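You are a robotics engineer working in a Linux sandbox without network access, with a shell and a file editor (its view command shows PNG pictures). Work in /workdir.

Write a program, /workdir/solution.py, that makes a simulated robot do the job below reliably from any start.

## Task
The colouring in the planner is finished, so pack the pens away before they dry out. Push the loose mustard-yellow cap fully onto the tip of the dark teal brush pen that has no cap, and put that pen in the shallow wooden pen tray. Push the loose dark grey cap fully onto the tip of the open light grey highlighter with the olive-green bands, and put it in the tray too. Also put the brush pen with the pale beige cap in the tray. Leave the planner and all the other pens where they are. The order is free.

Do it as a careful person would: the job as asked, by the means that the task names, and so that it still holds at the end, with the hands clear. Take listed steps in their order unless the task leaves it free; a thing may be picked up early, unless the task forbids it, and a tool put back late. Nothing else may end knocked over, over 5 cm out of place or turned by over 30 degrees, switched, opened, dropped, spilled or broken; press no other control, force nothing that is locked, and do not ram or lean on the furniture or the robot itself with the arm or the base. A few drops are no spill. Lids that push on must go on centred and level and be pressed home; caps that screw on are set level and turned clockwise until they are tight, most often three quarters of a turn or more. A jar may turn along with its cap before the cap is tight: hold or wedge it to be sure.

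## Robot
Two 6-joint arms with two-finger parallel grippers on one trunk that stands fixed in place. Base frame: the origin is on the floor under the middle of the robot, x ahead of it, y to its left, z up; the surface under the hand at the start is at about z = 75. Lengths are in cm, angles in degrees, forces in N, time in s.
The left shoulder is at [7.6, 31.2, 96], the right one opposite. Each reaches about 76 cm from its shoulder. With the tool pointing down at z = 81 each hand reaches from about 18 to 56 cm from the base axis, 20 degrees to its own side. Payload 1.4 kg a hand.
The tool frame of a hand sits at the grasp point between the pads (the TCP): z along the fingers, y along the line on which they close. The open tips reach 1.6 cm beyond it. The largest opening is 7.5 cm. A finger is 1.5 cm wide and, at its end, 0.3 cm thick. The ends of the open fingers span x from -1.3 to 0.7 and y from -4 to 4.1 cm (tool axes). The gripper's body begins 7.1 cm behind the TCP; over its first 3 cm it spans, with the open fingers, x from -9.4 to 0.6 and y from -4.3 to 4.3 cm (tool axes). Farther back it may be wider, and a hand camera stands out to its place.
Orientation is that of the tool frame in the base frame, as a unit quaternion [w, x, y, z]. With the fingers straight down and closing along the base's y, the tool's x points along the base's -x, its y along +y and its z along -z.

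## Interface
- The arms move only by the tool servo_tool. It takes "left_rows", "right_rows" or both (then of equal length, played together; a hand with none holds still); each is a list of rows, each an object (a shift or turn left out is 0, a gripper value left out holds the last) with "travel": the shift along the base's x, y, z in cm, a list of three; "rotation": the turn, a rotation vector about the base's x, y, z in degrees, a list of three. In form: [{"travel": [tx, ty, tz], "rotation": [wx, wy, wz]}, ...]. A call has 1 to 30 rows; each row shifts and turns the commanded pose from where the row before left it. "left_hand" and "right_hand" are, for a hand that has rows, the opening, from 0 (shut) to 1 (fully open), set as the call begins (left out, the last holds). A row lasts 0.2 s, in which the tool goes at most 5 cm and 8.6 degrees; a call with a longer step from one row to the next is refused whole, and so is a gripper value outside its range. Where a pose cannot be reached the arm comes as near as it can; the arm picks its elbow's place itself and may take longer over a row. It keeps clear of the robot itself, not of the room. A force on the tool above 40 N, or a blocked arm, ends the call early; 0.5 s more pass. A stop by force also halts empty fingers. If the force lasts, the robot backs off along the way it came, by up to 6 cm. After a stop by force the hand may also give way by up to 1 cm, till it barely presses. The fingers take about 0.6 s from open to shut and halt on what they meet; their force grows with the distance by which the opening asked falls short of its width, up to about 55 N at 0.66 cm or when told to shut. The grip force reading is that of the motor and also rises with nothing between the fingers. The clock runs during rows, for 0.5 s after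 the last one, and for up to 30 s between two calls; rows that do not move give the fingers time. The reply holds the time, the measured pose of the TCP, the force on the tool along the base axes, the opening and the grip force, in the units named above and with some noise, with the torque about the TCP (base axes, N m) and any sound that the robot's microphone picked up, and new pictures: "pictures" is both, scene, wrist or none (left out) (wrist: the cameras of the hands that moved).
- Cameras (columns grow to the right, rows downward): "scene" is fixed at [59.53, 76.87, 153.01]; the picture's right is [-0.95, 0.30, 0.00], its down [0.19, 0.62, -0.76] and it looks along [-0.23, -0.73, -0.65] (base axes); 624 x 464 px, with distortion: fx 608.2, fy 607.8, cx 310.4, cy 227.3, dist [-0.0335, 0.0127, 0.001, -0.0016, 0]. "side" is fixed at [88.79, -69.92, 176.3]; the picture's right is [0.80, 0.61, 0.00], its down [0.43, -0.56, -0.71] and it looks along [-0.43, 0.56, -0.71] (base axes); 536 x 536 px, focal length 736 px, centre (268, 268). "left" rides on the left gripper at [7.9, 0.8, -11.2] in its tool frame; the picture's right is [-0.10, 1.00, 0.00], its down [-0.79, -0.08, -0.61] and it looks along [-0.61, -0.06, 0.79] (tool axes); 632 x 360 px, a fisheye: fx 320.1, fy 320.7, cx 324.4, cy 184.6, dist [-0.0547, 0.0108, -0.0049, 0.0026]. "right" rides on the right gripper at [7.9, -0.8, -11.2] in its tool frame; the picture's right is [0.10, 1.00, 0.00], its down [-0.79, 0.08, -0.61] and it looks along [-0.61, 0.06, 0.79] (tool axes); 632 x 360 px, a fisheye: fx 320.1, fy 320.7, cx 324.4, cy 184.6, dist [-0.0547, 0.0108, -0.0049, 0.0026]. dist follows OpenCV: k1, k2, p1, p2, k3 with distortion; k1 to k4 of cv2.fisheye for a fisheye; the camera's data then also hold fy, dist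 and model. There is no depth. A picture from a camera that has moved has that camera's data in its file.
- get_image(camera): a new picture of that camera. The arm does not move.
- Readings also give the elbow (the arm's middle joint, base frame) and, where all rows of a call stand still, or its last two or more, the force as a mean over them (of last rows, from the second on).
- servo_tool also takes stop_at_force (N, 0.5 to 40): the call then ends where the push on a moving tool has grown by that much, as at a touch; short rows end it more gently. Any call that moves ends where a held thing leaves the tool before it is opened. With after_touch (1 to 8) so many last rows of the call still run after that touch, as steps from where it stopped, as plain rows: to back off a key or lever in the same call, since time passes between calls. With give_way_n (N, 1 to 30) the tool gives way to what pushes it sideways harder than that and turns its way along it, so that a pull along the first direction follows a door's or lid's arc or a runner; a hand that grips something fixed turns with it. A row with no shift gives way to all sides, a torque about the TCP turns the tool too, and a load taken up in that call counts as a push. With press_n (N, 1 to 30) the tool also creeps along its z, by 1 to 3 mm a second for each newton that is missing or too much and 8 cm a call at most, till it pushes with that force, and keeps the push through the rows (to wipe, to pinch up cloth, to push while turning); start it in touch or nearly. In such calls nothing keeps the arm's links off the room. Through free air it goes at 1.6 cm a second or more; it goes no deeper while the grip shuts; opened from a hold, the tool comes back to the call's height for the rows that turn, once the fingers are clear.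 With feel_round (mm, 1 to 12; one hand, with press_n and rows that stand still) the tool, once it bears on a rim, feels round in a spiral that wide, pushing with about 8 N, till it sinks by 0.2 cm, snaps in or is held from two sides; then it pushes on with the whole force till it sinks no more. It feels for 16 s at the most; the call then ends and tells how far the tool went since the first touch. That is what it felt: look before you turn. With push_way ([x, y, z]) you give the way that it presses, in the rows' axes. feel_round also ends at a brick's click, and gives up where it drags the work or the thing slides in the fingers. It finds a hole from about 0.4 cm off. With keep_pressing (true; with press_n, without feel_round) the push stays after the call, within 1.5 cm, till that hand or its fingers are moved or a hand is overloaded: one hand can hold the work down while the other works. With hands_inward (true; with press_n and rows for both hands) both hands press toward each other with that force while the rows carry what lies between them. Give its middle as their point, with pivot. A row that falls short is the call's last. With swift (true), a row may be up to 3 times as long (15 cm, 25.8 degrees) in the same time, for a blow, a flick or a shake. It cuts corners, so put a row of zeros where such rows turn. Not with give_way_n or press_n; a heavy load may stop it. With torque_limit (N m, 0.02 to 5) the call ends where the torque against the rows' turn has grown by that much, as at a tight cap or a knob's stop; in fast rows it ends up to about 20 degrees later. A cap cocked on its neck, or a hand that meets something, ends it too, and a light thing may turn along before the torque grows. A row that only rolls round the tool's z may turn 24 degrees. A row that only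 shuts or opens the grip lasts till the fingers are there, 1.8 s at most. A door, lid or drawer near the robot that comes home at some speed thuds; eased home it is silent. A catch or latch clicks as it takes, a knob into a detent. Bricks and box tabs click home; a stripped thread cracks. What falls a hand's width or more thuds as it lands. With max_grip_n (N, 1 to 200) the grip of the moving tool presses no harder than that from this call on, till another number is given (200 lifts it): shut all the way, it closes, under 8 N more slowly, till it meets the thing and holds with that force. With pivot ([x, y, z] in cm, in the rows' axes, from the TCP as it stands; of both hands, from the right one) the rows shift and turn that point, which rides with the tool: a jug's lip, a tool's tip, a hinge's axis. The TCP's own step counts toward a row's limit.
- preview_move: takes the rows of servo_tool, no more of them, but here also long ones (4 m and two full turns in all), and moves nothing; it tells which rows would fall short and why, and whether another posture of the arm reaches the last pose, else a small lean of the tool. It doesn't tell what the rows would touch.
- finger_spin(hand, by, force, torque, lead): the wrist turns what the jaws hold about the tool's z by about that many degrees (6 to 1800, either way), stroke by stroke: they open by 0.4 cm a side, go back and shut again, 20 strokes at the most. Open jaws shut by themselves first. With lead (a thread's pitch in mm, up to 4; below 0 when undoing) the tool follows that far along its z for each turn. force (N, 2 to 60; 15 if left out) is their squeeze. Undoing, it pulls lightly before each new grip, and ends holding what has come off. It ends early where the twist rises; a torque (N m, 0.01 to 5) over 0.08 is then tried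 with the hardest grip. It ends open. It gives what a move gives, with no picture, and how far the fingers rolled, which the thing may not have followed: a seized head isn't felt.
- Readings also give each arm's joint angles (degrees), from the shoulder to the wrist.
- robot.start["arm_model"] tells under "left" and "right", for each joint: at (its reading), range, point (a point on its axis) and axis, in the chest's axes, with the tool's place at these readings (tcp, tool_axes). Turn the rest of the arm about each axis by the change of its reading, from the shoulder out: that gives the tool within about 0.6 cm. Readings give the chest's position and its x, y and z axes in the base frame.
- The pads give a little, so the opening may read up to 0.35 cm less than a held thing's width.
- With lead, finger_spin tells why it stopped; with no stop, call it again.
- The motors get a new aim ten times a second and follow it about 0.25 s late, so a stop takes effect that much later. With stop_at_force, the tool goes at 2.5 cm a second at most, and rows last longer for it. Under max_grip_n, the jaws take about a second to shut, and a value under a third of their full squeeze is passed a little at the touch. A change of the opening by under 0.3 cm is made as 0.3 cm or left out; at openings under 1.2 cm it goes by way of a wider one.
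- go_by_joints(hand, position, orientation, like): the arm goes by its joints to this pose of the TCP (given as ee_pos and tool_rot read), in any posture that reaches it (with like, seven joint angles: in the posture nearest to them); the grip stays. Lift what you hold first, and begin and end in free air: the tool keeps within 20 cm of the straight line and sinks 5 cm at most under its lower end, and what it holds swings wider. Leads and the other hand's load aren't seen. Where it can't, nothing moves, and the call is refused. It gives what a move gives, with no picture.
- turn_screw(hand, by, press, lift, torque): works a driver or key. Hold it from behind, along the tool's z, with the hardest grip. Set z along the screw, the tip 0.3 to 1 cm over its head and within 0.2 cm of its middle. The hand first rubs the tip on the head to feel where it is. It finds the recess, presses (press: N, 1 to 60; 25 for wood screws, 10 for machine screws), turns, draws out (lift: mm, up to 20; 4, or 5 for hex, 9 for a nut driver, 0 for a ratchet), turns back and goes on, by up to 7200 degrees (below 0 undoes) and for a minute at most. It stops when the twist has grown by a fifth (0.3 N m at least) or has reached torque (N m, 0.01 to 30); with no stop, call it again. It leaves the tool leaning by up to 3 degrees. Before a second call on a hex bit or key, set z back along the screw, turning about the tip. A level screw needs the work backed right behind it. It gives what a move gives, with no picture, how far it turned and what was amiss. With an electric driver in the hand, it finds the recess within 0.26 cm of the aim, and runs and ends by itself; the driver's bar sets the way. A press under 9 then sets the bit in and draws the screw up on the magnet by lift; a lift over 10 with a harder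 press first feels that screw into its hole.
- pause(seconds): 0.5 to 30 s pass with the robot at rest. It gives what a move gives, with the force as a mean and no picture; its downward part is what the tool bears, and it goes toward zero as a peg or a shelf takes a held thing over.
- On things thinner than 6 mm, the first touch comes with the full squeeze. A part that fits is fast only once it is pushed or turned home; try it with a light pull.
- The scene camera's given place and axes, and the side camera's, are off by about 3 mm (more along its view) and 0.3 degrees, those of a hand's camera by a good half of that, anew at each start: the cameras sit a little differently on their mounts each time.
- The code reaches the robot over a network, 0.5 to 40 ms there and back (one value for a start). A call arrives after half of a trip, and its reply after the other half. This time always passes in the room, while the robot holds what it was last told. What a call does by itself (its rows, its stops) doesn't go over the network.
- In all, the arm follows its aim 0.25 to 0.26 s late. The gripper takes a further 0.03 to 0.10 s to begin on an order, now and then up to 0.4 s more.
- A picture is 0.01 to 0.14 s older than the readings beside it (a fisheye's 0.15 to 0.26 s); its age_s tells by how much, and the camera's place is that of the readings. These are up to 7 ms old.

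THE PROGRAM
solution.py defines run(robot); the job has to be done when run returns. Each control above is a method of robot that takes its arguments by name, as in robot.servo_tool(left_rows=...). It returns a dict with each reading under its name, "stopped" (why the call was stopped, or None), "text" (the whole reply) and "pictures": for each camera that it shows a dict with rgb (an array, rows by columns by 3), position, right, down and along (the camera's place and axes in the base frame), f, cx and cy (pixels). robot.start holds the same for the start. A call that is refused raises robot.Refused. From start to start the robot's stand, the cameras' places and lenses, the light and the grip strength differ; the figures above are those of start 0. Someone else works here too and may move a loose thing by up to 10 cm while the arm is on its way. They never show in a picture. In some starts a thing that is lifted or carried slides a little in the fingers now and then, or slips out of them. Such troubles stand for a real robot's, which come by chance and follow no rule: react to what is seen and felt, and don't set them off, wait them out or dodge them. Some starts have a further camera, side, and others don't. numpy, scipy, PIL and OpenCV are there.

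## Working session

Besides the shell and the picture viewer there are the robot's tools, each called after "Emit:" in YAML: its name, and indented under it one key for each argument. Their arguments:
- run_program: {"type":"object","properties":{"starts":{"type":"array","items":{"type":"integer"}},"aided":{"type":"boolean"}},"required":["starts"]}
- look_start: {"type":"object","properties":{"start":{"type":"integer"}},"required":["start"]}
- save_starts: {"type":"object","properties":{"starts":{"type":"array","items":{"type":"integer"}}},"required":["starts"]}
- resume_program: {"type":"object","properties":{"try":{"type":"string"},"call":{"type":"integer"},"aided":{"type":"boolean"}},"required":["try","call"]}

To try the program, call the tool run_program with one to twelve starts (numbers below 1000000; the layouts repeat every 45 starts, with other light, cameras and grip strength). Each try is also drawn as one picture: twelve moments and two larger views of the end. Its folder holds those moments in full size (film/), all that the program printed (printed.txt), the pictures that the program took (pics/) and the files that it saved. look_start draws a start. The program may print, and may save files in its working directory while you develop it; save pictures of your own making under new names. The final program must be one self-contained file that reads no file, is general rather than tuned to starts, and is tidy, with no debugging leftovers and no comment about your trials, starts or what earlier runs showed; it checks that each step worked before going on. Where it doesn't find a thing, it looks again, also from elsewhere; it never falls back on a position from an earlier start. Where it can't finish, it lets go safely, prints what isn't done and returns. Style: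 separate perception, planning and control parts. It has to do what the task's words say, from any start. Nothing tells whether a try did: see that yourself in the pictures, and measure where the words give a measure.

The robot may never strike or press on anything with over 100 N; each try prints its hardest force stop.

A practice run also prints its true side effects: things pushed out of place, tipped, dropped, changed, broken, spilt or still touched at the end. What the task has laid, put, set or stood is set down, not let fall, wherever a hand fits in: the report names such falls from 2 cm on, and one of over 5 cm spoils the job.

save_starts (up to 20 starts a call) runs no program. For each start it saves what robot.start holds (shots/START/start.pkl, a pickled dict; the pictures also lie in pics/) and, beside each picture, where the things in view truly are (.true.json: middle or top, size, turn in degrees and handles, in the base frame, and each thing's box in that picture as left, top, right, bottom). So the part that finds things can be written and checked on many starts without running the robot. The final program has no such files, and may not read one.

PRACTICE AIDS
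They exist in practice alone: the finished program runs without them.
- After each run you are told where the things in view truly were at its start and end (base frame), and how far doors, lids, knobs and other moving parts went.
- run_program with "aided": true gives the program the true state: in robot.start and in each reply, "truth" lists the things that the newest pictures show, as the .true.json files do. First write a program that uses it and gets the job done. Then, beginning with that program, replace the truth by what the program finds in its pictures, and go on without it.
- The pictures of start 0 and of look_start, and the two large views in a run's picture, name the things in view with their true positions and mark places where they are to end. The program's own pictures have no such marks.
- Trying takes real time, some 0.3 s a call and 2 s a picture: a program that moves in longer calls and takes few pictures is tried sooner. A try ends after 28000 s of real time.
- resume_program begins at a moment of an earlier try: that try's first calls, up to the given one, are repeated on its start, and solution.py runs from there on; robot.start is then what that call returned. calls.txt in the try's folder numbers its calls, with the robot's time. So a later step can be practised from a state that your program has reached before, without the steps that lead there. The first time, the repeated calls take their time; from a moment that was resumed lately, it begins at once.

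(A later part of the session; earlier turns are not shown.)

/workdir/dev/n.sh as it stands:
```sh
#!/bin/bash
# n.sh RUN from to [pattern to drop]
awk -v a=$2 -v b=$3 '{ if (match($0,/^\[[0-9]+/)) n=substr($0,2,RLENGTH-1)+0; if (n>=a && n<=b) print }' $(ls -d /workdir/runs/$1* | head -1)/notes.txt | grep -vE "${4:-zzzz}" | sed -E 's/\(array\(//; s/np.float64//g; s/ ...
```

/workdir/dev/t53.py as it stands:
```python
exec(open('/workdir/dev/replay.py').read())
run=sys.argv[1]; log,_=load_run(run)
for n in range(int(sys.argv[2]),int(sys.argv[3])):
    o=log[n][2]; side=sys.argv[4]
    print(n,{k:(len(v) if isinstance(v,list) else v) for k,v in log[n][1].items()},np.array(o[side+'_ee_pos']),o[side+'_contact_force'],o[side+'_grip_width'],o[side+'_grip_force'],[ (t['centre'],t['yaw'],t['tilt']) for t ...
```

Emit:
run_program:
  starts: [30,31,32,33,34,35,36,37,38,39]
  aided: true

```text
start 30: the program ran to its end; ended at 667 s after 292 calls; force stops 0; side effects: none; picture: runs/023_start30/film.png
truly, at the start (base frame, cm): ochre brush pen middle [49.0, 16.0, 75.5], turned -90.0 degrees; pen tray top [33.0, -5.0, 75.5], turned -90.0 degrees; olive highlighter middle [33.8, -28.0, 75.5], turned -90.0 degrees; sand brush pen middle [57.4, 11.0, 75.5], turned -114.0 degrees; brick brush pen middle [32.4, -6.7, 76.0], turned -90.0 degrees; brick pen cap middle [40.0, -6.7, 76.1], turned -90.0 degrees; mist brush pen middle [32.6, -4.7, 76.0], turned -90.0 degrees; pen tray middle [33.0, -5.0, 75.8], turned -90.0 degrees; mist pen cap middle [40.2, -4.7, 76.1], turned -90.0 degrees; cocoa brush pen middle [32.5, -2.6, 76.0], turned -90.0 degrees; cocoa pen cap middle [40.1, -2.6, 76.1], turned -90.0 degrees; olive highlighter cap middle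 [40.0, -35.9, 76.8], turned -90.0 degrees; sky brush pen middle [32.5, -0.6, 76.0], turned -90.0 degrees; sky pen cap middle [40.0, -0.6, 76.1], turned -90.0 degrees; bookmark ribbon middle [51.9, -13.9, 75.1], its own corners [[55.2, -13.4, 75.6], [55.0, -12.6, 75.6], [48.6, -14.4, 75.0], [48.9, -15.2, 75.0]], 100% lying open; plum brush pen middle [32.7, 1.5, 76.0], turned -90.0 degrees
truly, at the end (base frame, cm): ochre brush pen middle [33.0, -9.4, 76.1], turned 90.0 degrees; pen tray top [33.0, -5.0, 75.5], turned -90.0 degrees; olive highlighter middle [33.5, -12.0, 76.1], turned -90.0 degrees; sand brush pen middle [32.1, -14.9, 76.0], turned -90.0 degrees; swatch card middle [51.0, 40.0, 75.0], its own corners [[46.6, 44.7, 75.0], [48.1, 34.3, 75.0], [55.4, 35.3, 75.0], [53.9, 45.7, 75.0]], 100% lying open; eraser middle [48.0, -57.0, 75.6], turned -70.0 degrees; sand pen cap middle [39.6, -14.9, 76.1], turned -90.0 degrees; olive highlighter cap middle [27.9, -12.0, 76.1], turned 90.0 degrees; rose brush pen middle [61.7, -36.7, 75.5], turned 154.0 degrees; ochre pen cap middle [25.5, -9.4, 76.1], turned -91.0 degrees; shopping card middle [59.0, 58.0, 75.0], its own corners [[55.8, 63.5, 75.0], [54.9, 53.1, 75.0], [62.2, 52.4, 75.0], [63.2, 62.9, 75.0]], 100% lying open; ink pad lid middle [64.9, 40.0, 76.4], turned to -0.0 degrees (shut 0.0, open 175.0); sepia ink pad middle [65.0, 40.0, 75.6], turned -90.0 degrees; brick brush pen middle [32.4, -6.7, 76.0], turned -90.0 degrees; bookmark ribbon middle [51.9, -13.9, 75.1], its own corners [[55.2, -13.4, 75.6], [55.0, -12.6, 75.6], [48.6, -14.4, 75.0], [48.9, -15.2, 75.0]], 100% lying open; moss brush pen middle [32.4, 5.6, 76.0], turned -90.0 degrees
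truly, parts that move: binder clip lever turns from 0 (shut) to 67 (open) degrees: 32.9 at the start, 32.9 to 32.9 on the way, 32.9 at the end; ink pad lid turns from 0 (shut) to 175 (open) degrees: -0 at the start, -0 to -0 on the way, -0 at the end; planner cover turns from 0 (shut) to 180 (open) degrees: 177.9 at the start, 177.9 to 177.9 on the way, 177.9 at the end; binder clip lever turns from 0 (shut) to 68 (open) degrees: 31.4 at the start, 31.4 to 31.4 on the way, 31.4 at the end
All three pens lie capped in the tray.
[292 t667] end cpu 64

start 31: the program ran to its end; ended at 779 s after 349 calls; force stops 0; side effects: none; picture: runs/023_start31/film.png
truly, at the start (base frame, cm): ochre brush pen middle [44.0, 21.0, 75.5], turned -90.0 degrees; pen tray top [28.0, 0.0, 75.5], turned -90.0 degrees; olive highlighter middle [28.8, -23.0, 75.5], turned -90.0 degrees; sand brush pen middle [52.4, 16.0, 75.5], turned -114.0 degrees; brick pen cap middle [35.0, -1.7, 76.1], turned -90.0 degrees; brick brush pen middle [27.5, -1.7, 76.0], turned -90.0 degrees; mist pen cap middle [35.2, 0.3, 76.1], turned -90.0 degrees; mist brush pen middle [27.7, 0.3, 76.0], turned -90.0 degrees; pen tray middle [28.0, 0.0, 75.8], turned -90.0 degrees; cocoa pen cap middle [35.1, 2.4, 76.1], turned -90.0 degrees; cocoa brush pen middle [27.6, 2.4, 76.0], turned -90.0 degrees; sky pen cap middle [35.0, 4.4, 76.1], turned -90.0 degrees; bookmark ribbon middle [46.9, -8.9, 75.1], its own corners [[50.2, -8.4, 75.6], [50.0, -7.6, 75.6], [43.6, -9.4, 75.0], [43.9, -10.2, 75.0]], 100% lying open; sky brush pen middle [27.5, 4.4, 76.0], turned -90.0 degrees; plum pen cap middle [35.2, 6.5, 76.1], turned -90.0 degrees; plum brush pen middle [27.7, 6.5, 76.0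], turned -90.0 degrees
truly, at the end (base frame, cm): ochre brush pen middle [28.8, -4.2, 76.1], turned 90.0 degrees; pen tray top [28.0, 0.0, 75.5], turned -90.0 degrees; olive highlighter middle [28.7, -7.7, 76.1], turned -90.0 degrees; sand brush pen middle [27.1, -10.0, 76.0], turned -90.0 degrees; eraser middle [43.0, -52.0, 75.6], turned -70.0 degrees; swatch card middle [46.0, 45.0, 75.0], its own corners [[41.6, 49.7, 75.0], [43.1, 39.3, 75.0], [50.4, 40.3, 75.0], [48.9, 50.7, 75.0]], 100% lying open; rose brush pen middle [56.7, -31.7, 75.5], turned 154.0 degrees; ink pad lid middle [59.9, 45.0, 76.4], turned to -0.0 degrees (shut 0.0, open 175.0); sepia ink pad middle [60.0, 45.0, 75.6], turned -90.0 degrees; misspelt label middle [44.5, -69.0, 75.0], turned -66.0 degrees; moss pen cap middle [35.0, 10.6, 76.1], turned -90.0 degrees; moss brush pen middle [27.4, 10.6, 76.0], turned -90.0 degrees; sand pen cap middle [34.6, -10.0, 76.1], turned -90.0 degrees; label printer's power key middle [51.6, -68.4, 78.8], slid to -0.0 (shut 0.0, open 0.2); coral pen cap middle [35.1, 8.5, 76.1], turned -90.0 degrees; coral brush pen middle [27.5, 8.6, 76.0], turned -90.0 degrees
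truly, parts that move: label printer's power key slides from 0 (shut) to 2 (open) mm: -0 at the start, -0 to -0 on the way, -0 at the end; print key slides from 0 (shut) to 2 (open) mm: -0 at the start, -0 to -0 on the way, -0 at the end; binder clip lever turns from 0 (shut) to 67 (open) degrees: 32.9 at the start, 32.9 to 32.9 on the way, 32.9 at the end; ink pad lid turns from 0 (shut) to 175 (open) degrees: -0 at the start, -0 to -0 on the way, -0 at the end; binder clip lever turns from 0 (shut) to 68 (open) degrees: 31.4 at the start, 31.4 to 31.4 on the way, 31.4 at the end; planner cover turns from 0 (shut) to 180 (open) degrees: 177.9 at the start, 177.9 to 177.9 on the way, 177.9 at the end
All three pens lie capped in the tray.
[349 t779] end cpu 75

start 32: the program ran to its end; ended at 820 s after 355 calls; force stops 0; side effects: none; picture: runs/023_start32/film.png
truly, at the start (base frame, cm): ochre brush pen middle [49.0, 21.0, 75.5], turned -90.0 degrees; pen tray top [33.0, 0.0, 75.5], turned -90.0 degrees; olive highlighter middle [33.8, -23.0, 75.5], turned -90.0 degrees; sand brush pen middle [57.4, 16.0, 75.5], turned -114.0 degrees; brick brush pen middle [32.5, -1.7, 76.0], turned -90.0 degrees; mist brush pen middle [32.7, 0.3, 76.0], turned -90.0 degrees; cocoa brush pen middle [32.6, 2.4, 76.0], turned -90.0 degrees; pen tray middle [33.0, 0.0, 75.8], turned -90.0 degrees; sky brush pen middle [32.5, 4.4, 76.0], turned -90.0 degrees; plum brush pen middle [32.7, 6.5, 76.0], turned -90.0 degrees; brick pen cap middle [40.0, -1.7, 76.1], turned -90.0 degrees; mist pen cap middle [40.2, 0.3, 76.1], turned -90.0 degrees; coral brush pen middle [32.6, 8.5, 76.0], turned -90.0 degrees; cocoa pen cap middle [40.1, 2.4, 76.1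], turned -90.0 degrees; sky pen cap middle [40.0, 4.4, 76.1], turned -90.0 degrees; moss brush pen middle [32.5, 10.6, 76.0], turned -90.0 degrees
truly, at the end (base frame, cm): ochre brush pen middle [33.9, -4.7, 76.1], turned 90.0 degrees; pen tray top [33.0, 0.0, 75.5], turned -90.0 degrees; olive highlighter middle [33.6, -7.0, 76.1], turned -90.0 degrees; sand brush pen middle [32.9, -10.2, 76.0], turned -91.0 degrees; eraser middle [48.0, -52.0, 75.6], turned -70.0 degrees; swatch card middle [51.0, 45.0, 75.0], its own corners [[46.6, 49.7, 75.0], [48.1, 39.3, 75.0], [55.4, 40.3, 75.0], [53.9, 50.7, 75.0]], 100% lying open; moss brush pen middle [32.5, 10.6, 76.0], turned -90.0 degrees; rose brush pen middle [61.7, -31.7, 75.5], turned 154.0 degrees; sand pen cap middle [40.5, -10.3, 76.1], turned -91.0 degrees; moss pen cap middle [40.0, 10.6, 76.1], turned -90.0 degrees; misspelt label middle [49.5, -69.0, 75.0], turned -66.0 degrees; coral brush pen middle [32.6, 8.6, 76.0], turned -91.0 degrees; ink pad lid middle [64.9, 45.0, 76.4], turned to -0.0 degrees (shut 0.0, open 175.0); sepia ink pad middle [65.0, 45.0, 75.6], turned -90.0 degrees; olive highlighter cap middle [28.0, -7.1, 76.0], turned 90.0 degrees; coral pen cap middle [40.1, 8.5, 76.1], turned -91.0 degrees
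truly, parts that move: label printer's power key slides from 0 (shut) to 2 (open) mm: -0 at the start, -0 to -0 on the way, -0 at the end; print key slides from 0 (shut) to 2 (open) mm: -0 at the start, -0 to -0 on the way, -0 at the end; binder clip lever turns from 0 (shut) to 67 (open) degrees: 32.9 at the start, 32.9 to 32.9 on the way, 32.9 at the end; ink pad lid turns from 0 (shut) to 175 (open) degrees: -0 at the start, -0 to -0 on the way, -0 at the end; binder clip lever turns from 0 (shut) to 68 (open) degrees: 31.4 at the start, 31.4 to 31.4 on the way, 31.4 at the end; planner cover turns from 0 (shut) to 180 (open) degrees: 177.9 at the start, 177.9 to 177.9 on the way, 177.9 at the end
Trouble: a move was cut short: stopped in row 7 (right hand): the held thing left the tool; the commanded pose is now the measured one.
All three pens lie capped in the tray.
[355 t820] end cpu 78

start 33: the program ran to its end; ended at 666 s after 287 calls; force stops 0; side effects: none; picture: runs/023_start33/film.png
truly, at the start (base frame, cm): ochre brush pen middle [49.0, 16.0, 75.5], turned -90.0 degrees; pen tray top [33.0, -5.0, 75.5], turned -90.0 degrees; olive highlighter middle [33.8, -28.0, 75.5], turned -90.0 degrees; sand brush pen middle [57.4, 11.0, 75.5], turned -114.0 degrees; brick brush pen middle [32.4, -6.7, 76.0], turned -90.0 degrees; brick pen cap middle [40.0, -6.7, 76.1], turned -90.0 degrees; mist brush pen middle [32.6, -4.7, 76.0], turned -90.0 degrees; pen tray middle [33.0, -5.0, 75.8], turned -90.0 degrees; mist pen cap middle [40.2, -4.7, 76.1], turned -90.0 degrees; cocoa brush pen middle [32.5, -2.6, 76.0], turned -90.0 degrees; olive highlighter cap middle [40.0, -35.9, 76.8], turned -90.0 degrees; cocoa pen cap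 middle [40.1, -2.6, 76.1], turned -90.0 degrees; sky brush pen middle [32.5, -0.6, 76.0], turned -90.0 degrees; sky pen cap middle [40.0, -0.6, 76.1], turned -90.0 degrees; bookmark ribbon middle [51.9, -13.9, 75.1], its own corners [[55.2, -13.4, 75.6], [55.0, -12.6, 75.6], [48.6, -14.4, 75.0], [48.9, -15.2, 75.0]], 100% lying open; plum brush pen middle [32.7, 1.5, 76.0], turned -90.0 degrees
truly, at the end (base frame, cm): ochre brush pen middle [33.1, -9.4, 76.1], turned 91.0 degrees; pen tray top [33.0, -5.0, 75.5], turned -90.0 degrees; olive highlighter middle [33.6, -12.2, 76.1], turned -89.0 degrees; sand brush pen middle [32.2, -14.9, 76.0], turned -90.0 degrees; swatch card middle [51.0, 40.0, 75.0], its own corners [[46.6, 44.7, 75.0], [48.1, 34.3, 75.0], [55.4, 35.3, 75.0], [53.9, 45.7, 75.0]], 100% lying open; sand pen cap middle [39.8, -14.9, 76.1], turned -90.0 degrees; olive highlighter cap middle [28.0, -12.3, 76.1], turned 91.0 degrees; rose brush pen middle [61.7, -36.7, 75.5], turned 154.0 degrees; shopping card middle [59.0, 58.0, 75.0], its own corners [[55.8, 63.5, 75.0], [54.9, 53.1, 75.0], [62.2, 52.4, 75.0], [63.2, 62.9, 75.0]], 100% lying open; ochre pen cap middle [25.6, -9.4, 76.1], turned -90.0 degrees; ink pad lid middle [64.9, 40.0, 76.4], turned to -0.0 degrees (shut 0.0, open 175.0); sepia ink pad middle [65.0, 40.0, 75.6], turned -90.0 degrees; brick brush pen middle [32.4, -6.7, 76.0], turned -90.0 degrees; bookmark ribbon middle [51.9, -13.9, 75.1], its own corners [[55.2, -13.4, 75.6], [55.0, -12.6, 75.6], [48.6, -14.4, 75.0], [48.9, -15.2, 75.0]], 100% lying open; brick pen cap middle [40.0, -6.7, 76.1], turned -90.0 degrees; moss brush pen middle [32.4, 5.6, 76.0], turned -90.0 degrees
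truly, parts that move: binder clip lever turns from 0 (shut) to 67 (open) degrees: 32.9 at the start, 32.9 to 32.9 on the way, 32.9 at the end; ink pad lid turns from 0 (shut) to 175 (open) degrees: -0 at the start, -0 to -0 on the way, -0 at the end; planner cover turns from 0 (shut) to 180 (open) degrees: 177.9 at the start, 177.9 to 177.9 on the way, 177.9 at the end
All three pens lie capped in the tray.
[287 t666] end cpu 65

start 34: the program ran to its end; ended at 699 s after 303 calls; force stops 0; side effects: none; picture: runs/023_start34/film.png
truly, at the start (base frame, cm): ochre brush pen middle [44.0, 21.0, 75.5], turned -90.0 degrees; pen tray top [28.0, 0.0, 75.5], turned -90.0 degrees; olive highlighter middle [28.8, -23.0, 75.5], turned -90.0 degrees; sand brush pen middle [52.4, 16.0, 75.5], turned -114.0 degrees; brick pen cap middle [35.0, -1.7, 76.1], turned -90.0 degrees; brick brush pen middle [27.5, -1.7, 76.0], turned -90.0 degrees; mist pen cap middle [35.2, 0.3, 76.1], turned -90.0 degrees; mist brush pen middle [27.7, 0.3, 76.0], turned -90.0 degrees; pen tray middle [28.0, 0.0, 75.8], turned -90.0 degrees; cocoa pen cap middle [35.1, 2.4, 76.1], turned -90.0 degrees; cocoa brush pen middle [27.6, 2.4, 76.0], turned -90.0 degrees; ochre pen cap middle [32.6, 28.0, 75.6], turned -90.0 degrees; sky pen cap middle [35.0, 4.4, 76.1], turned -90.0 degrees; bookmark ribbon middle [46.9, -8.9, 75.1], its own corners [[50.2, -8.4, 75.6], [50.0, -7.6, 75.6], [43.6, -9.4, 75.0], [43.9, -10.2, 75.0]], 100% lying open; sky brush pen middle [27.5, 4.4, 76.0], turned -90.0 degrees; swatch card middle [46.0, 45.0, 75.0], its own corners [[41.6, 49.7, 75.0], [43.1, 39.3, 75.0], [50.4, 40.3, 75.0], [48.9, 50.7, 75.0]], 100% lying open
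truly, at the end (base frame, cm): ochre brush pen middle [28.9, -4.4, 76.1], turned 90.0 degrees; pen tray top [28.0, 0.0, 75.5], turned -90.0 degrees; olive highlighter middle [28.7, -7.3, 76.1], turned -91.0 degrees; sand brush pen middle [27.9, -9.8, 76.0], turned -91.0 degrees; eraser middle [43.0, -52.0, 75.6], turned -70.0 degrees; swatch card middle [46.0, 45.0, 75.0], its own corners [[41.6, 49.7, 75.0], [43.1, 39.3, 75.0], [50.4, 40.3, 75.0], [48.9, 50.7, 75.0]], 100% lying open; rose brush pen middle [56.7, -31.7, 75.5], turned 154.0 degrees; ink pad lid middle [59.9, 45.0, 76.4], turned to -0.0 degrees (shut 0.0, open 175.0); sepia ink pad middle [60.0, 45.0, 75.6], turned -90.0 degrees; misspelt label middle [44.5, -69.0, 75.0], turned -66.0 degrees; moss brush pen middle [27.5, 10.6, 76.0], turned -90.0 degrees; moss pen cap middle [35.0, 10.6, 76.1], turned -90.0 degrees; shopping card middle [54.0, 63.0, 75.0], its own corners [[50.8, 68.5, 75.0], [49.9, 58.1, 75.0], [57.2, 57.4, 75.0], [58.2, 67.9, 75.0]], 100% lying open; sand pen cap middle [35.5, -9.9, 76.1], turned -91.0 degrees; coral brush pen middle [27.6, 8.6, 76.0], turned -90.0 degrees; coral pen cap middle [35.1, 8.6, 76.1], turned -90.0 degrees
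truly, parts that move: label printer's power key slides from 0 (shut) to 2 (open) mm: -0 at the start, -0 to -0 on the way, -0 at the end; ink pad lid turns from 0 (shut) to 175 (open) degrees: -0 at the start, -0 to -0 on the way, -0 at the end; print key slides from 0 (shut) to 2 (open) mm: -0 at the start, -0 to -0 on the way, -0 at the end; binder clip lever turns from 0 (shut) to 67 (open) degrees: 32.9 at the start, 32.9 to 32.9 on the way, 32.9 at the end; binder clip lever turns from 0 (shut) to 68 (open) degrees: 31.4 at the start, 31.4 to 31.4 on the way, 31.4 at the end; planner cover turns from 0 (shut) to 180 (open) degrees: 177.9 at the start, 177.9 to 177.9 on the way, 177.9 at the end
All three pens lie capped in the tray.
[303 t700] end cpu 70

start 35: the program ran to its end; ended at 704 s after 314 calls; force stops 0; side effects: none; picture: runs/023_start35/film.png
truly, at the start (base frame, cm): ochre brush pen middle [49.0, 21.0, 75.5], turned -90.0 degrees; pen tray top [33.0, 0.0, 75.5], turned -90.0 degrees; olive highlighter middle [33.8, -23.0, 75.5], turned -90.0 degrees; sand brush pen middle [57.4, 16.0, 75.5], turned -114.0 degrees; olive highlighter cap middle [40.0, -30.9, 76.8], turned -90.0 degrees; brick brush pen middle [32.5, -1.7, 76.0], turned -90.0 degrees; brick pen cap middle [40.0, -1.7, 76.1], turned -90.0 degrees; mist brush pen middle [32.7, 0.3, 76.0], turned -90.0 degrees; mist pen cap middle [40.2, 0.3, 76.1], turned -90.0 degrees; pen tray middle [33.0, 0.0, 75.8], turned -90.0 degrees; bookmark ribbon middle [51.9, -8.9, 75.1], its own corners [[55.2, -8.4, 75.6], [55.0, -7.6, 75.6], [48.6, -9.4, 75.0], [48.9, -10.2, 75.0]], 100% lying open; cocoa brush pen middle [32.6, 2.4, 76.0], turned -90.0 degrees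; cocoa pen cap middle [40.1, 2.4, 76.1], turned -90.0 degrees; sky brush pen middle [32.5, 4.4, 76.0], turned -90.0 degrees; sky pen cap middle [40.0, 4.4, 76.1], turned -90.0 degrees; plum brush pen middle [32.7, 6.5, 76.0], turned -90.0 degrees
truly, at the end (base frame, cm): ochre brush pen middle [33.9, -4.3, 76.1], turned 90.0 degrees; pen tray top [33.0, 0.0, 75.5], turned -90.0 degrees; olive highlighter middle [33.5, -7.1, 76.1], turned -90.0 degrees; sand brush pen middle [32.9, -9.9, 76.0], turned -90.0 degrees; eraser middle [48.0, -52.0, 75.6], turned -70.0 degrees; swatch card middle [51.0, 45.0, 75.0], its own corners [[46.6, 49.7, 75.0], [48.1, 39.3, 75.0], [55.4, 40.3, 75.0], [53.9, 50.7, 75.0]], 100% lying open; moss brush pen middle [32.5, 10.6, 76.0], turned -90.0 degrees; rose brush pen middle [61.7, -31.7, 75.5], turned 154.0 degrees; moss pen cap middle [40.0, 10.6, 76.1], turned -90.0 degrees; coral brush pen middle [32.6, 8.5, 76.0], turned -90.0 degrees; misspelt label middle [49.5, -69.0, 75.0], turned -66.0 degrees; sand pen cap middle [40.5, -10.0, 76.1], turned -90.0 degrees; ink pad lid middle [64.9, 45.0, 76.4], turned to -0.0 degrees (shut 0.0, open 175.0); sepia ink pad middle [65.0, 45.0, 75.6], turned -90.0 degrees; coral pen cap middle [40.1, 8.5, 76.1], turned -90.0 degrees; olive highlighter cap middle [27.9, -7.2, 76.1], turned 90.0 degrees
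truly, parts that move: label printer's power key slides from 0 (shut) to 2 (open) mm: -0 at the start, -0 to -0 on the way, -0 at the end; print key slides from 0 (shut) to 2 (open) mm: -0 at the start, -0 to -0 on the way, -0 at the end; binder clip lever turns from 0 (shut) to 67 (open) degrees: 32.9 at the start, 32.9 to 32.9 on the way, 32.9 at the end; ink pad lid turns from 0 (shut) to 175 (open) degrees: -0 at the start, -0 to -0 on the way, -0 at the end; binder clip lever turns from 0 (shut) to 68 (open) degrees: 31.4 at the start, 31.4 to 31.4 on the way, 31.4 at the end; planner cover turns from 0 (shut) to 180 (open) degrees: 177.9 at the start, 177.9 to 177.9 on the way, 177.9 at the end
All three pens lie capped in the tray.
[314 t704] end cpu 68

start 36: the program ran to its end; ended at 746 s after 330 calls; force stops 0; side effects: none; picture: runs/023_start36/film.png
truly, at the start (base frame, cm): ochre brush pen middle [44.0, 21.0, 75.5], turned -90.0 degrees; pen tray top [28.0, 0.0, 75.5], turned -90.0 degrees; olive highlighter middle [28.8, -23.0, 75.5], turned -90.0 degrees; sand brush pen middle [52.4, 16.0, 75.5], turned -114.0 degrees; brick pen cap middle [35.0, -1.7, 76.1], turned -90.0 degrees; brick brush pen middle [27.5, -1.7, 76.0], turned -90.0 degrees; mist brush pen middle [27.7, 0.3, 76.0], turned -90.0 degrees; mist pen cap middle [35.2, 0.3, 76.1], turned -90.0 degrees; pen tray middle [28.0, 0.0, 75.8], turned -90.0 degrees; cocoa brush pen middle [27.6, 2.4, 76.0], turned -90.0 degrees; cocoa pen cap middle [35.1, 2.4, 76.1], turned -90.0 degrees; olive highlighter cap middle [35.0, -30.9, 76.8], turned -90.0 degrees; bookmark ribbon middle [46.9, -8.9, 75.1], its own corners [[50.2, -8.4, 75.6], [50.0, -7.6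, 75.6], [43.6, -9.4, 75.0], [43.9, -10.2, 75.0]], 100% lying open; sky pen cap middle [35.0, 4.4, 76.1], turned -90.0 degrees; sky brush pen middle [27.5, 4.4, 76.0], turned -90.0 degrees; plum brush pen middle [27.7, 6.5, 76.0], turned -90.0 degrees
truly, at the end (base frame, cm): ochre brush pen middle [28.8, -9.6, 76.1], turned 90.0 degrees; pen tray top [28.0, 0.0, 75.5], turned -90.0 degrees; olive highlighter middle [28.6, -6.8, 76.1], turned -90.0 degrees; sand brush pen middle [27.9, -4.5, 76.0], turned -90.0 degrees; eraser middle [43.0, -52.0, 75.6], turned -70.0 degrees; swatch card middle [46.0, 45.0, 75.0], its own corners [[41.6, 49.7, 75.0], [43.1, 39.3, 75.0], [50.4, 40.3, 75.0], [48.9, 50.7, 75.0]], 100% lying open; rose brush pen middle [56.7, -31.7, 75.5], turned 154.0 degrees; ink pad lid middle [59.9, 45.0, 76.4], turned to -0.0 degrees (shut 0.0, open 175.0); sepia ink pad middle [60.0, 45.0, 75.6], turned -90.0 degrees; misspelt label middle [44.5, -69.0, 75.0], turned -66.0 degrees; moss pen cap middle [35.0, 10.6, 76.1], turned -90.0 degrees; label printer's power key middle [51.6, -68.4, 78.8], slid to -0.0 (shut 0.0, open 0.2); moss brush pen middle [27.5, 10.6, 76.0], turned -90.0 degrees; ochre pen cap middle [21.2, -9.6, 76.1], turned -89.0 degrees; coral pen cap middle [35.1, 8.5, 76.1], turned -90.0 degrees; rose pen cap middle [60.1, -24.9, 75.6], turned 154.0 degrees
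truly, parts that move: label printer's power key slides from 0 (shut) to 2 (open) mm: -0 at the start, -0 to -0 on the way, -0 at the end; print key slides from 0 (shut) to 2 (open) mm: -0 at the start, -0 to -0 on the way, -0 at the end; ink pad lid turns from 0 (shut) to 175 (open) degrees: -0 at the start, -0 to -0 on the way, -0 at the end; binder clip lever turns from 0 (shut) to 67 (open) degrees: 32.9 at the start, 32.9 to 32.9 on the way, 32.9 at the end; binder clip lever turns from 0 (shut) to 68 (open) degrees: 31.4 at the start, 31.4 to 31.4 on the way, 31.4 at the end; planner cover turns from 0 (shut) to 180 (open) degrees: 177.9 at the start, 177.9 to 177.9 on the way, 177.9 at the end
All three pens lie capped in the tray.
[330 t746] end cpu 71

start 37: the program ran to its end; ended at 669 s after 293 calls; force stops 0; side effects: none; picture: runs/023_start37/film.png
truly, at the start (base frame, cm): ochre brush pen middle [49.0, 21.0, 75.5], turned -90.0 degrees; pen tray top [33.0, 0.0, 75.5], turned -90.0 degrees; olive highlighter middle [33.8, -23.0, 75.5], turned -90.0 degrees; sand brush pen middle [57.4, 16.0, 75.5], turned -114.0 degrees; ochre pen cap middle [37.6, 28.0, 75.6], turned -90.0 degrees; brick brush pen middle [32.5, -1.7, 76.0], turned -90.0 degrees; moss pen cap middle [40.0, 10.6, 76.1], turned -90.0 degrees; mist brush pen middle [32.7, 0.3, 76.0], turned -90.0 degrees; moss brush pen middle [32.5, 10.6, 76.0], turned -90.0 degrees; pen tray middle [33.0, 0.0, 75.8], turned -90.0 degrees; coral pen cap middle [40.1, 8.5, 76.1], turned -90.0 degrees; brick pen cap middle [40.0, -1.7, 76.1], turned -90.0 degrees; coral brush pen middle [32.6, 8.5, 76.0], turned -90.0 degrees; cocoa brush pen middle [32.6, 2.4,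 76.0], turned -90.0 degrees; mist pen cap middle [40.2, 0.3, 76.1], turned -90.0 degrees; plum pen cap middle [40.2, 6.5, 76.1], turned -90.0 degrees
truly, at the end (base frame, cm): ochre brush pen middle [33.1, -4.4, 76.1], turned 90.0 degrees; pen tray top [33.0, 0.0, 75.5], turned -90.0 degrees; olive highlighter middle [33.5, -7.2, 76.1], turned -90.0 degrees; sand brush pen middle [32.8, -10.1, 76.0], turned -90.0 degrees; eraser middle [48.0, -52.0, 75.6], turned -70.0 degrees; swatch card middle [51.0, 45.0, 75.0], its own corners [[46.6, 49.7, 75.0], [48.1, 39.3, 75.0], [55.4, 40.3, 75.0], [53.9, 50.7, 75.0]], 100% lying open; moss brush pen middle [32.4, 10.6, 76.0], turned -90.0 degrees; rose brush pen middle [61.7, -31.7, 75.5], turned 154.0 degrees; moss pen cap middle [40.0, 10.6, 76.1], turned -90.0 degrees; sand pen cap middle [40.4, -10.1, 76.1], turned -90.0 degrees; misspelt label middle [49.5, -69.0, 75.0], turned -66.0 degrees; coral brush pen middle [32.5, 8.5, 76.0], turned -90.0 degrees; ink pad lid middle [64.9, 45.0, 76.4], turned to -0.0 degrees (shut 0.0, open 175.0); olive highlighter cap middle [27.8, -7.1, 76.1], turned -90.0 degrees; sepia ink pad middle [65.0, 45.0, 75.6], turned -90.0 degrees; coral pen cap middle [40.1, 8.5, 76.1], turned -90.0 degrees
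truly, parts that move: binder clip lever turns from 0 (shut) to 67 (open) degrees: 32.9 at the start, 32.9 to 32.9 on the way, 32.9 at the end; ink pad lid turns from 0 (shut) to 175 (open) degrees: -0 at the start, -0 to -0 on the way, -0 at the end; binder clip lever turns from 0 (shut) to 68 (open) degrees: 31.4 at the start, 31.4 to 31.4 on the way, 31.4 at the end; label printer's power key slides from 0 (shut) to 2 (open) mm: -0 at the start, -0 to -0 on the way, -0 at the end; planner cover turns from 0 (shut) to 180 (open) degrees: 177.9 at the start, 177.9 to 177.9 on the way, 177.9 at the end
All three pens lie capped in the tray.
[293 t670] end cpu 67

start 38: the program ran to its end; ended at 778 s after 334 calls; force stops 0; side effects: none; picture: runs/023_start38/film.png
truly, at the start (base frame, cm): ochre brush pen middle [49.0, 21.0, 75.5], turned -90.0 degrees; pen tray top [33.0, 0.0, 75.5], turned -90.0 degrees; olive highlighter middle [33.8, -23.0, 75.5], turned -90.0 degrees; sand brush pen middle [57.4, 16.0, 75.5], turned -114.0 degrees; brick brush pen middle [32.5, -1.7, 76.0], turned -90.0 degrees; mist brush pen middle [32.7, 0.3, 76.0], turned -90.0 degrees; pen tray middle [33.0, 0.0, 75.8], turned -90.0 degrees; brick pen cap middle [40.0, -1.7, 76.1], turned -90.0 degrees; cocoa brush pen middle [32.6, 2.4, 76.0], turned -90.0 degrees; mist pen cap middle [40.2, 0.3, 76.1], turned -90.0 degrees; sky brush pen middle [32.5, 4.4, 76.0], turned -90.0 degrees; cocoa pen cap middle [40.1, 2.4, 76.1], turned -90.0 degrees; plum brush pen middle [32.7, 6.5, 76.0], turned -90.0 degrees; sky pen cap middle [40.0, 4.4, 76.1], turned -90.0 degrees; coral brush pen middle [32.6, 8.5, 76.0], turned -90.0 degrees; plum pen cap middle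 [40.2, 6.5, 76.1], turned -90.0 degrees
truly, at the end (base frame, cm): ochre brush pen middle [33.0, -4.8, 76.1], turned 90.0 degrees; pen tray top [33.0, -0.1, 75.5], turned -90.0 degrees; olive highlighter middle [33.6, -7.2, 76.1], turned -90.0 degrees; sand brush pen middle [32.6, -10.3, 76.0], turned -90.0 degrees; swatch card middle [51.0, 45.0, 75.0], its own corners [[46.6, 49.7, 75.0], [48.1, 39.3, 75.0], [55.4, 40.3, 75.0], [53.9, 50.7, 75.0]], 100% lying open; eraser middle [48.0, -52.0, 75.6], turned -70.0 degrees; moss brush pen middle [32.4, 10.5, 76.0], turned -90.0 degrees; rose brush pen middle [61.7, -31.7, 75.5], turned 154.0 degrees; sand pen cap middle [40.1, -10.4, 76.1], turned -90.0 degrees; moss pen cap middle [40.0, 10.5, 76.1], turned -90.0 degrees; ink pad lid middle [64.9, 45.0, 76.4], turned to -0.0 degrees (shut 0.0, open 175.0); sepia ink pad middle [65.0, 45.0, 75.6], turned -90.0 degrees; coral brush pen middle [32.5, 8.5, 76.0], turned -90.0 degrees; misspelt label middle [49.5, -69.0, 75.0], turned -66.0 degrees; olive highlighter cap middle [28.0, -7.3, 76.1], turned 90.0 degrees; coral pen cap middle [40.1, 8.5, 76.1], turned -90.0 degrees
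truly, parts that move: label printer's power key slides from 0 (shut) to 2 (open) mm: -0 at the start, -0 to -0 on the way, -0 at the end; ink pad lid turns from 0 (shut) to 175 (open) degrees: -0 at the start, -0 to -0 on the way, -0 at the end; print key slides from 0 (shut) to 2 (open) mm: -0 at the start, -0 to -0 on the way, -0 at the end; binder clip lever turns from 0 (shut) to 67 (open) degrees: 32.9 at the start, 32.9 to 32.9 on the way, 32.9 at the end; binder clip lever turns from 0 (shut) to 68 (open) degrees: 31.4 at the start, 31.4 to 31.4 on the way, 31.4 at the end; planner cover turns from 0 (shut) to 180 (open) degrees: 177.9 at the start, 177.9 to 177.9 on the way, 177.9 at the end
Trouble: the mustard cap is not properly between the fingers.
All three pens lie capped in the tray.
[334 t778] end cpu 74

start 39: the program ran to its end; ended at 673 s after 292 calls; force stops 0; side effects: none; picture: runs/023_start39/film.png
truly, at the start (base frame, cm): ochre brush pen middle [49.0, 21.0, 75.5], turned -90.0 degrees; pen tray top [33.0, 0.0, 75.5], turned -90.0 degrees; olive highlighter middle [33.8, -23.0, 75.5], turned -90.0 degrees; sand brush pen middle [57.4, 16.0, 75.5], turned -114.0 degrees; brick brush pen middle [32.5, -1.7, 76.0], turned -90.0 degrees; mist brush pen middle [32.7, 0.3, 76.0], turned -90.0 degrees; cocoa brush pen middle [32.6, 2.4, 76.0], turned -90.0 degrees; pen tray middle [33.0, 0.0, 75.8], turned -90.0 degrees; sky brush pen middle [32.5, 4.4, 76.0], turned -90.0 degrees; swatch card middle [51.0, 45.0, 75.0], its own corners [[46.6, 49.7, 75.0], [48.1, 39.3, 75.0], [55.4, 40.3, 75.0], [53.9, 50.7, 75.0]], 100% lying open; brick pen cap middle [40.0, -1.7, 76.1], turned -90.0 degrees; plum brush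 pen middle [32.7, 6.5, 76.0], turned -90.0 degrees; mist pen cap middle [40.2, 0.3, 76.1], turned -90.0 degrees; cocoa pen cap middle [40.1, 2.4, 76.1], turned -90.0 degrees; coral brush pen middle [32.6, 8.5, 76.0], turned -90.0 degrees; sky pen cap middle [40.0, 4.4, 76.1], turned -90.0 degrees
truly, at the end (base frame, cm): ochre brush pen middle [33.1, -4.5, 76.1], turned 90.0 degrees; pen tray top [33.0, -0.1, 75.5], turned -90.0 degrees; olive highlighter middle [33.7, -7.4, 76.1], turned -90.0 degrees; sand brush pen middle [32.9, -10.1, 76.0], turned -90.0 degrees; eraser middle [48.0, -52.0, 75.6], turned -70.0 degrees; swatch card middle [51.0, 45.0, 75.0], its own corners [[46.6, 49.7, 75.0], [48.1, 39.3, 75.0], [55.4, 40.3, 75.0], [53.9, 50.7, 75.0]], 100% lying open; moss brush pen middle [32.4, 10.6, 76.0], turned -90.0 degrees; rose brush pen middle [61.7, -31.7, 75.5], turned 154.0 degrees; moss pen cap middle [40.0, 10.6, 76.1], turned -90.0 degrees; sand pen cap middle [40.5, -10.1, 76.1], turned -90.0 degrees; ink pad lid middle [64.9, 45.0, 76.4], turned to -0.0 degrees (shut 0.0, open 175.0); misspelt label middle [49.5, -69.0, 75.0], turned -66.0 degrees; coral brush pen middle [32.5, 8.5, 76.0], turned -90.0 degrees; sepia ink pad middle [65.0, 45.0, 75.6], turned -90.0 degrees; coral pen cap middle [40.1, 8.5, 76.1], turned -90.0 degrees; olive highlighter cap middle [28.1, -7.3, 76.1], turned -90.0 degrees
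truly, parts that move: ink pad lid turns from 0 (shut) to 175 (open) degrees: -0 at the start, -0 to -0 on the way, -0 at the end; label printer's power key slides from 0 (shut) to 2 (open) mm: -0 at the start, -0 to -0 on the way, -0 at the end; binder clip lever turns from 0 (shut) to 67 (open) degrees: 32.9 at the start, 32.9 to 32.9 on the way, 32.9 at the end; binder clip lever turns from 0 (shut) to 68 (open) degrees: 31.4 at the start, 31.4 to 31.4 on the way, 31.4 at the end; planner cover turns from 0 (shut) to 180 (open) degrees: 177.9 at the start, 177.9 to 177.9 on the way, 177.9 at the end
All three pens lie capped in the tray.
[292 t673] end cpu 68
```

```bash
cd /workdir; for s in 32 38; do n=$(grep TROUBLE runs/023_start$s/notes.txt | head -1 | sed -E 's/^\[([0-9]+).*/\1/'); echo "== $s $n"; W=190 dev/n.sh 023_start$s $((n-10)) $((n+45)) "glide|land" | head -24; done; echo; grep -c "THREADED False" runs/02[23]_*/notes.txt | tr '\n' ' ' | sed 's#runs/##g; s#/notes.txt##g'; echo;  grep -c "SEATED False" runs/02[23]_*/notes.txt | tr '\n' ' '| sed 's#runs/##g; s#/notes.txt##g'; echo; grep -h "calibrated" runs/02[23]_*/notes.txt | awk '{print $NF}' | tr '\n' ' '
```

```text
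== 32 194
[184 t423] spot mustard cap mid [34.04 17.96 75.61] hd -20.6 rise -0.0 sure 1.00 moved [ 0.12 -0. -0. ] T [34.1, 18. , 75.6]), -110.0, 91)
[187 t428] spot mustard cap mid [34.05 17.93 75.61] hd -21.2 rise 0.0 sure 1.00 moved [ 0.01 -0.03 -0. ] T [34.1, 18. , 75.6]), -110.0, 91)
[193 t439] load mustard cap mid [34.17 17.84 79.72] hd -21.3 rise 0.0 sup 1.00 [2.4] 3 back 4.00>4.11 T [34.1, 17.9, 79.4]), -113.0, 89)
[193 t439] width 1.15
[193 t439] TAKE open brush pen left back 4.9 way [1. 0. 0.]
[194 t442] MSG stopped in row 7 (right hand): the held thing left the tool; the commanded pose is now the measured one None ['stopped in row 7 (right hand): the held thing left the tool; the
[194 t442] TROUBLE a move was cut short: stopped in row 7 (right hand): the held thing left the tool; the commanded pose is now the measured one
[224 t514] survey Tray(middle=array([32.86, -0.01]), heading=(-0.44903018545588447), edge=(-2.300000000000035)) ['mustard cap'] 
 beige-capped pen mid [58.08 15.71 75.5 ] hd -23.5 rise -0.0 
 capped highlighter mid [32.83 -7.06 76.05] hd 179.8 rise -0.0 
 open brush pen mid [44. 26.27 75.5 ] hd -100.0 rise 0.0 
 mustard cap mid [40.77 5.41 76.87] hd -46.4 rise -0.1
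[224 t514] TAKE mustard cap right back 4.0 way [1. 0. 0.]
[227 t539] patch mustard cap mid [40.38 6.25 76.87] hd -40.9 rise -0.1 sure 0.98 moved [-0.39 0.84 0. ] T [40.7, 5.9, 77.2]), -134.0, 90)
[230 t544] patch mustard cap mid [40.44 6.09 76.87] hd -45.4 rise -0.1 sure 1.00 moved [ 0.06 -0.15 0. ] T [40.7, 5.9, 77.2]), -134.0, 90)
[236 t555] load mustard cap mid [40.83 5.74 81.08] hd -45.1 rise -0.1 sup 1.00 [2.8] 2 back 4.00>4.56 T [40.9, 5.8, 81. ]), -134.0, 91)
[236 t555] width 1.15
[236 t555] TAKE open brush pen left back 4.9 way [1. 0. 0.]
[239 t567] spot open brush pen mid [44.02 26.13 75.5 ] hd -100.4 rise 0.0 sure 1.00 moved [ 0.02 -0.15 0. ] T [44. , 26.2, 75.5]), 170.0, 90)
== 38 170
[162 t369] spot open brush pen mid [43.79 25.84 75.5 ] hd -100.2 rise -0.0 sure 0.99 moved [-0.21 -0.16 -0. ] T [43.8, 25.9, 75.5]), 169.0, 90)
[162 t369] TAKE mustard cap right back 4.0 way [1. 0. 0.]
[165 t385] spot mustard cap mid [33.83 17.9 75.61] hd -19.9 rise -0.0 sure 1.00 moved [-0.02 0.01 -0. ] T [33.9, 18. , 75.6]), -110.0, 91)
[167 t388] spot mustard cap mid [33.79 17.94 75.61] hd -20.0 rise 0.0 sure 1.00 moved [-0.04 0.04 -0. ] T [33.9, 18. , 75.6]), -110.0, 91)
[170 t395] TROUBLE the mustard cap is not properly between the fingers
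[201 t472] survey Tray(middle=array([33.09, -0.2 ]), heading=(0.42725922018624685), edge=(-2.300000000000035)) [] 
 beige-capped pen mid [58.34 16.04 75.5 ] hd -22.7 rise -0.0 
 mustard cap mid [34.8 18.43 75.61] hd -23.2 rise -0.0 
 capped highlighter mid [33.23 -7.33 76.05] hd -179.7 rise -0.0 
 open brush pen mid [43.78 26.03 75.5 ] hd -99.9 rise 0.0
[201 t472] TAKE mustard cap right back 4.0 way [1. 0. 0.]
[205 t495] spot mustard cap mid [34.78 18.54 75.61] hd -24.6 rise 0.0 sure 1.00 moved [-0.03 0.1 -0. ] T [34.8, 18.5, 75.6]), -115.0, 91)
[208 t500] spot mustard cap mid [34.85 18.51 75.61] hd -24.8 rise 0.0 sure 1.00 moved [ 0.07 -0.03 -0. ] T [34.8, 18.5, 75.6]), -115.0, 91)
[214 t511] load mustard cap mid [34.93 18.86 80.38] hd -24.8 rise 0.1 sup 1.00 [2.2] 2 back 4.00>4.04 T [35.1, 18.9, 80.4]), -116.0, 91)
[214 t511] width 1.02
[214 t511] TAKE open brush pen left back 4.9 way [1. 0. 0.]

022_start20:0 022_start21:0 022_start22:0 022_start23:0 022_start24:0 022_start25:0 022_start26:0 022_start27:1 022_start28:0 022_start29:0 023_start30:0 023_start31:0 023_start32:0 023_start33:0 023_start34:0 023_start35:1 023_start36:0 023_start37:0 023_start38:0 023_start39:0 
022_start20:0 022_start21:0 022_start22:0 022_start23:0 022_start24:0 022_start25:0 022_start26:0 022_start27:0 022_start28:0 022_start29:0 023_start30:0 023_start31:0 023_start32:0 023_start33:0 023_start34:0 023_start35:0 023_start36:0 023_start37:0 023_start38:0 023_start39:0 
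1080 1108 1117 1169 1246 1202 1151 1152 1171 1041 1169 1201 1071 1168 1093 1060 1242 1146 1195 1159 
```

View /workdir/runs/023_start38/film.png

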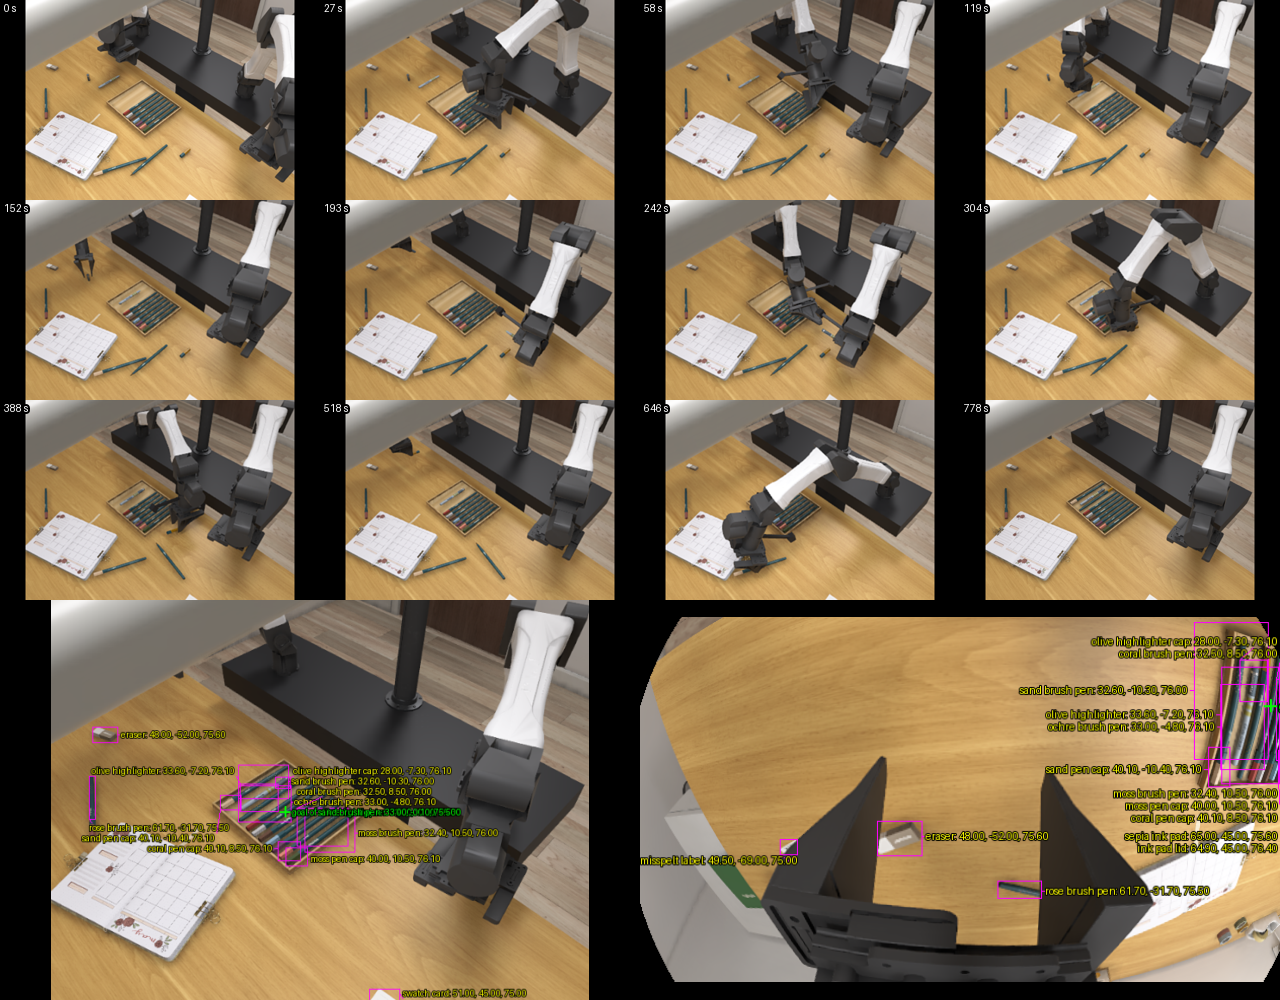

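```bash
cd /workdir; W=190 dev/n.sh 023_start38 163 172; python3 dev/t53.py 023_start38 165 174 right "ochre pen cap" | cut -c1-200; echo; grep -h " width" runs/02[23]_*/notes.txt | awk '{print $NF}' | sort -n | uniq -c | awk '{printf "%s:%s ", $2, $1}'
```

```text
[165 t385] spot mustard cap mid [33.83 17.9 75.61] hd -19.9 rise -0.0 sure 1.00 moved [-0.02 0.01 -0. ] T [33.9, 18. , 75.6]), -110.0, 91)
[166 t388] glide right [ 0.05 0.01 -0.04]
[167 t388] spot mustard cap mid [33.79 17.94 75.61] hd -20.0 rise 0.0 sure 1.00 moved [-0.04 0.04 -0. ] T [33.9, 18. , 75.6]), -110.0, 91)
[168 t390] glide right [0.02 0.04 0.1 ]
[169 t393] glide right [0.15 0.08 0.8 ]
[169 t393] land 0.30
[170 t395] TROUBLE the mustard cap is not properly between the fingers
[171 t397] glide right [-0.01 -0.08 -0.42]
165 {'right_rows': 1, 'pictures': 'wrist'} [32.87 17.24 81.77] [-2.0, -5.4, 0.5] 7.51 0.0 [([33.9, 18.0, 75.6], -110.0, 91)]
166 {'right_rows': 9, 'right_hand': 0.6666666666666666} [32.84 17.4  78.83] [-1.1, -5.8, -0.4] 5.0 0.0 [([33.9, 18.0, 75.6], -110.0, 91)]
167 {'right_rows': 1, 'pictures': 'wrist'} [32.84 17.4  78.82] [-1.0, -3.7, -0.6] 5.0 0.1 [([33.9, 18.0, 75.6], -110.0, 91)]
168 {'right_rows': 6, 'right_hand': np.float64(0.4266666666666667)} [32.76 17.48 78.28] [-6.0, -12.2, 0.0] 3.2 0.1 [([33.9, 18.0, 75.6], -110.0, 91)]
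169 {'right_rows': 13} [32.88 17.54 76.97] [-0.9, 0.2, 2.7] 3.2 0.0 [([33.9, 18.0, 75.6], -110.0, 91)]
170 {'right_rows': 4, 'right_hand': 0.0} [33.14 17.83 77.65] [-1.3, -1.5, 3.4] 0.0 39.7 [([34.8, 18.5, 75.6], -115.0, 91)]
171 {'right_rows': 10} [33.15 17.71 80.54] [-0.5, -0.5, -0.1] 0.0 39.4 [([34.8, 18.5, 75.6], -115.0, 91)]
172 {'right_rows': 30} [ 30.81 -41.38  92.9 ] [3.0, 0.2, 0.5] 0.0 39.2 [([34.8, 18.5, 75.6], -115.0, 91)]
173 {'left_rows': 9, 'left_hand': 1.0} [ 30.8  -41.38  92.9 ] [3.1, -0.9, 0.3] 0.0 39.4 [([34.8, 18.5, 75.6], -115.0, 91)]

0.86:1 0.87:5 0.88:19 0.89:2 0.9:41 0.96:11 0.97:11 0.98:9 0.99:23 1.0:3 1.01:3 1.02:3 1.04:1 1.13:1 1.15:5 1.16:2 1.17:7 1.18:9 1.2:5 1.21:4 1.22:5 1.23:1 
```

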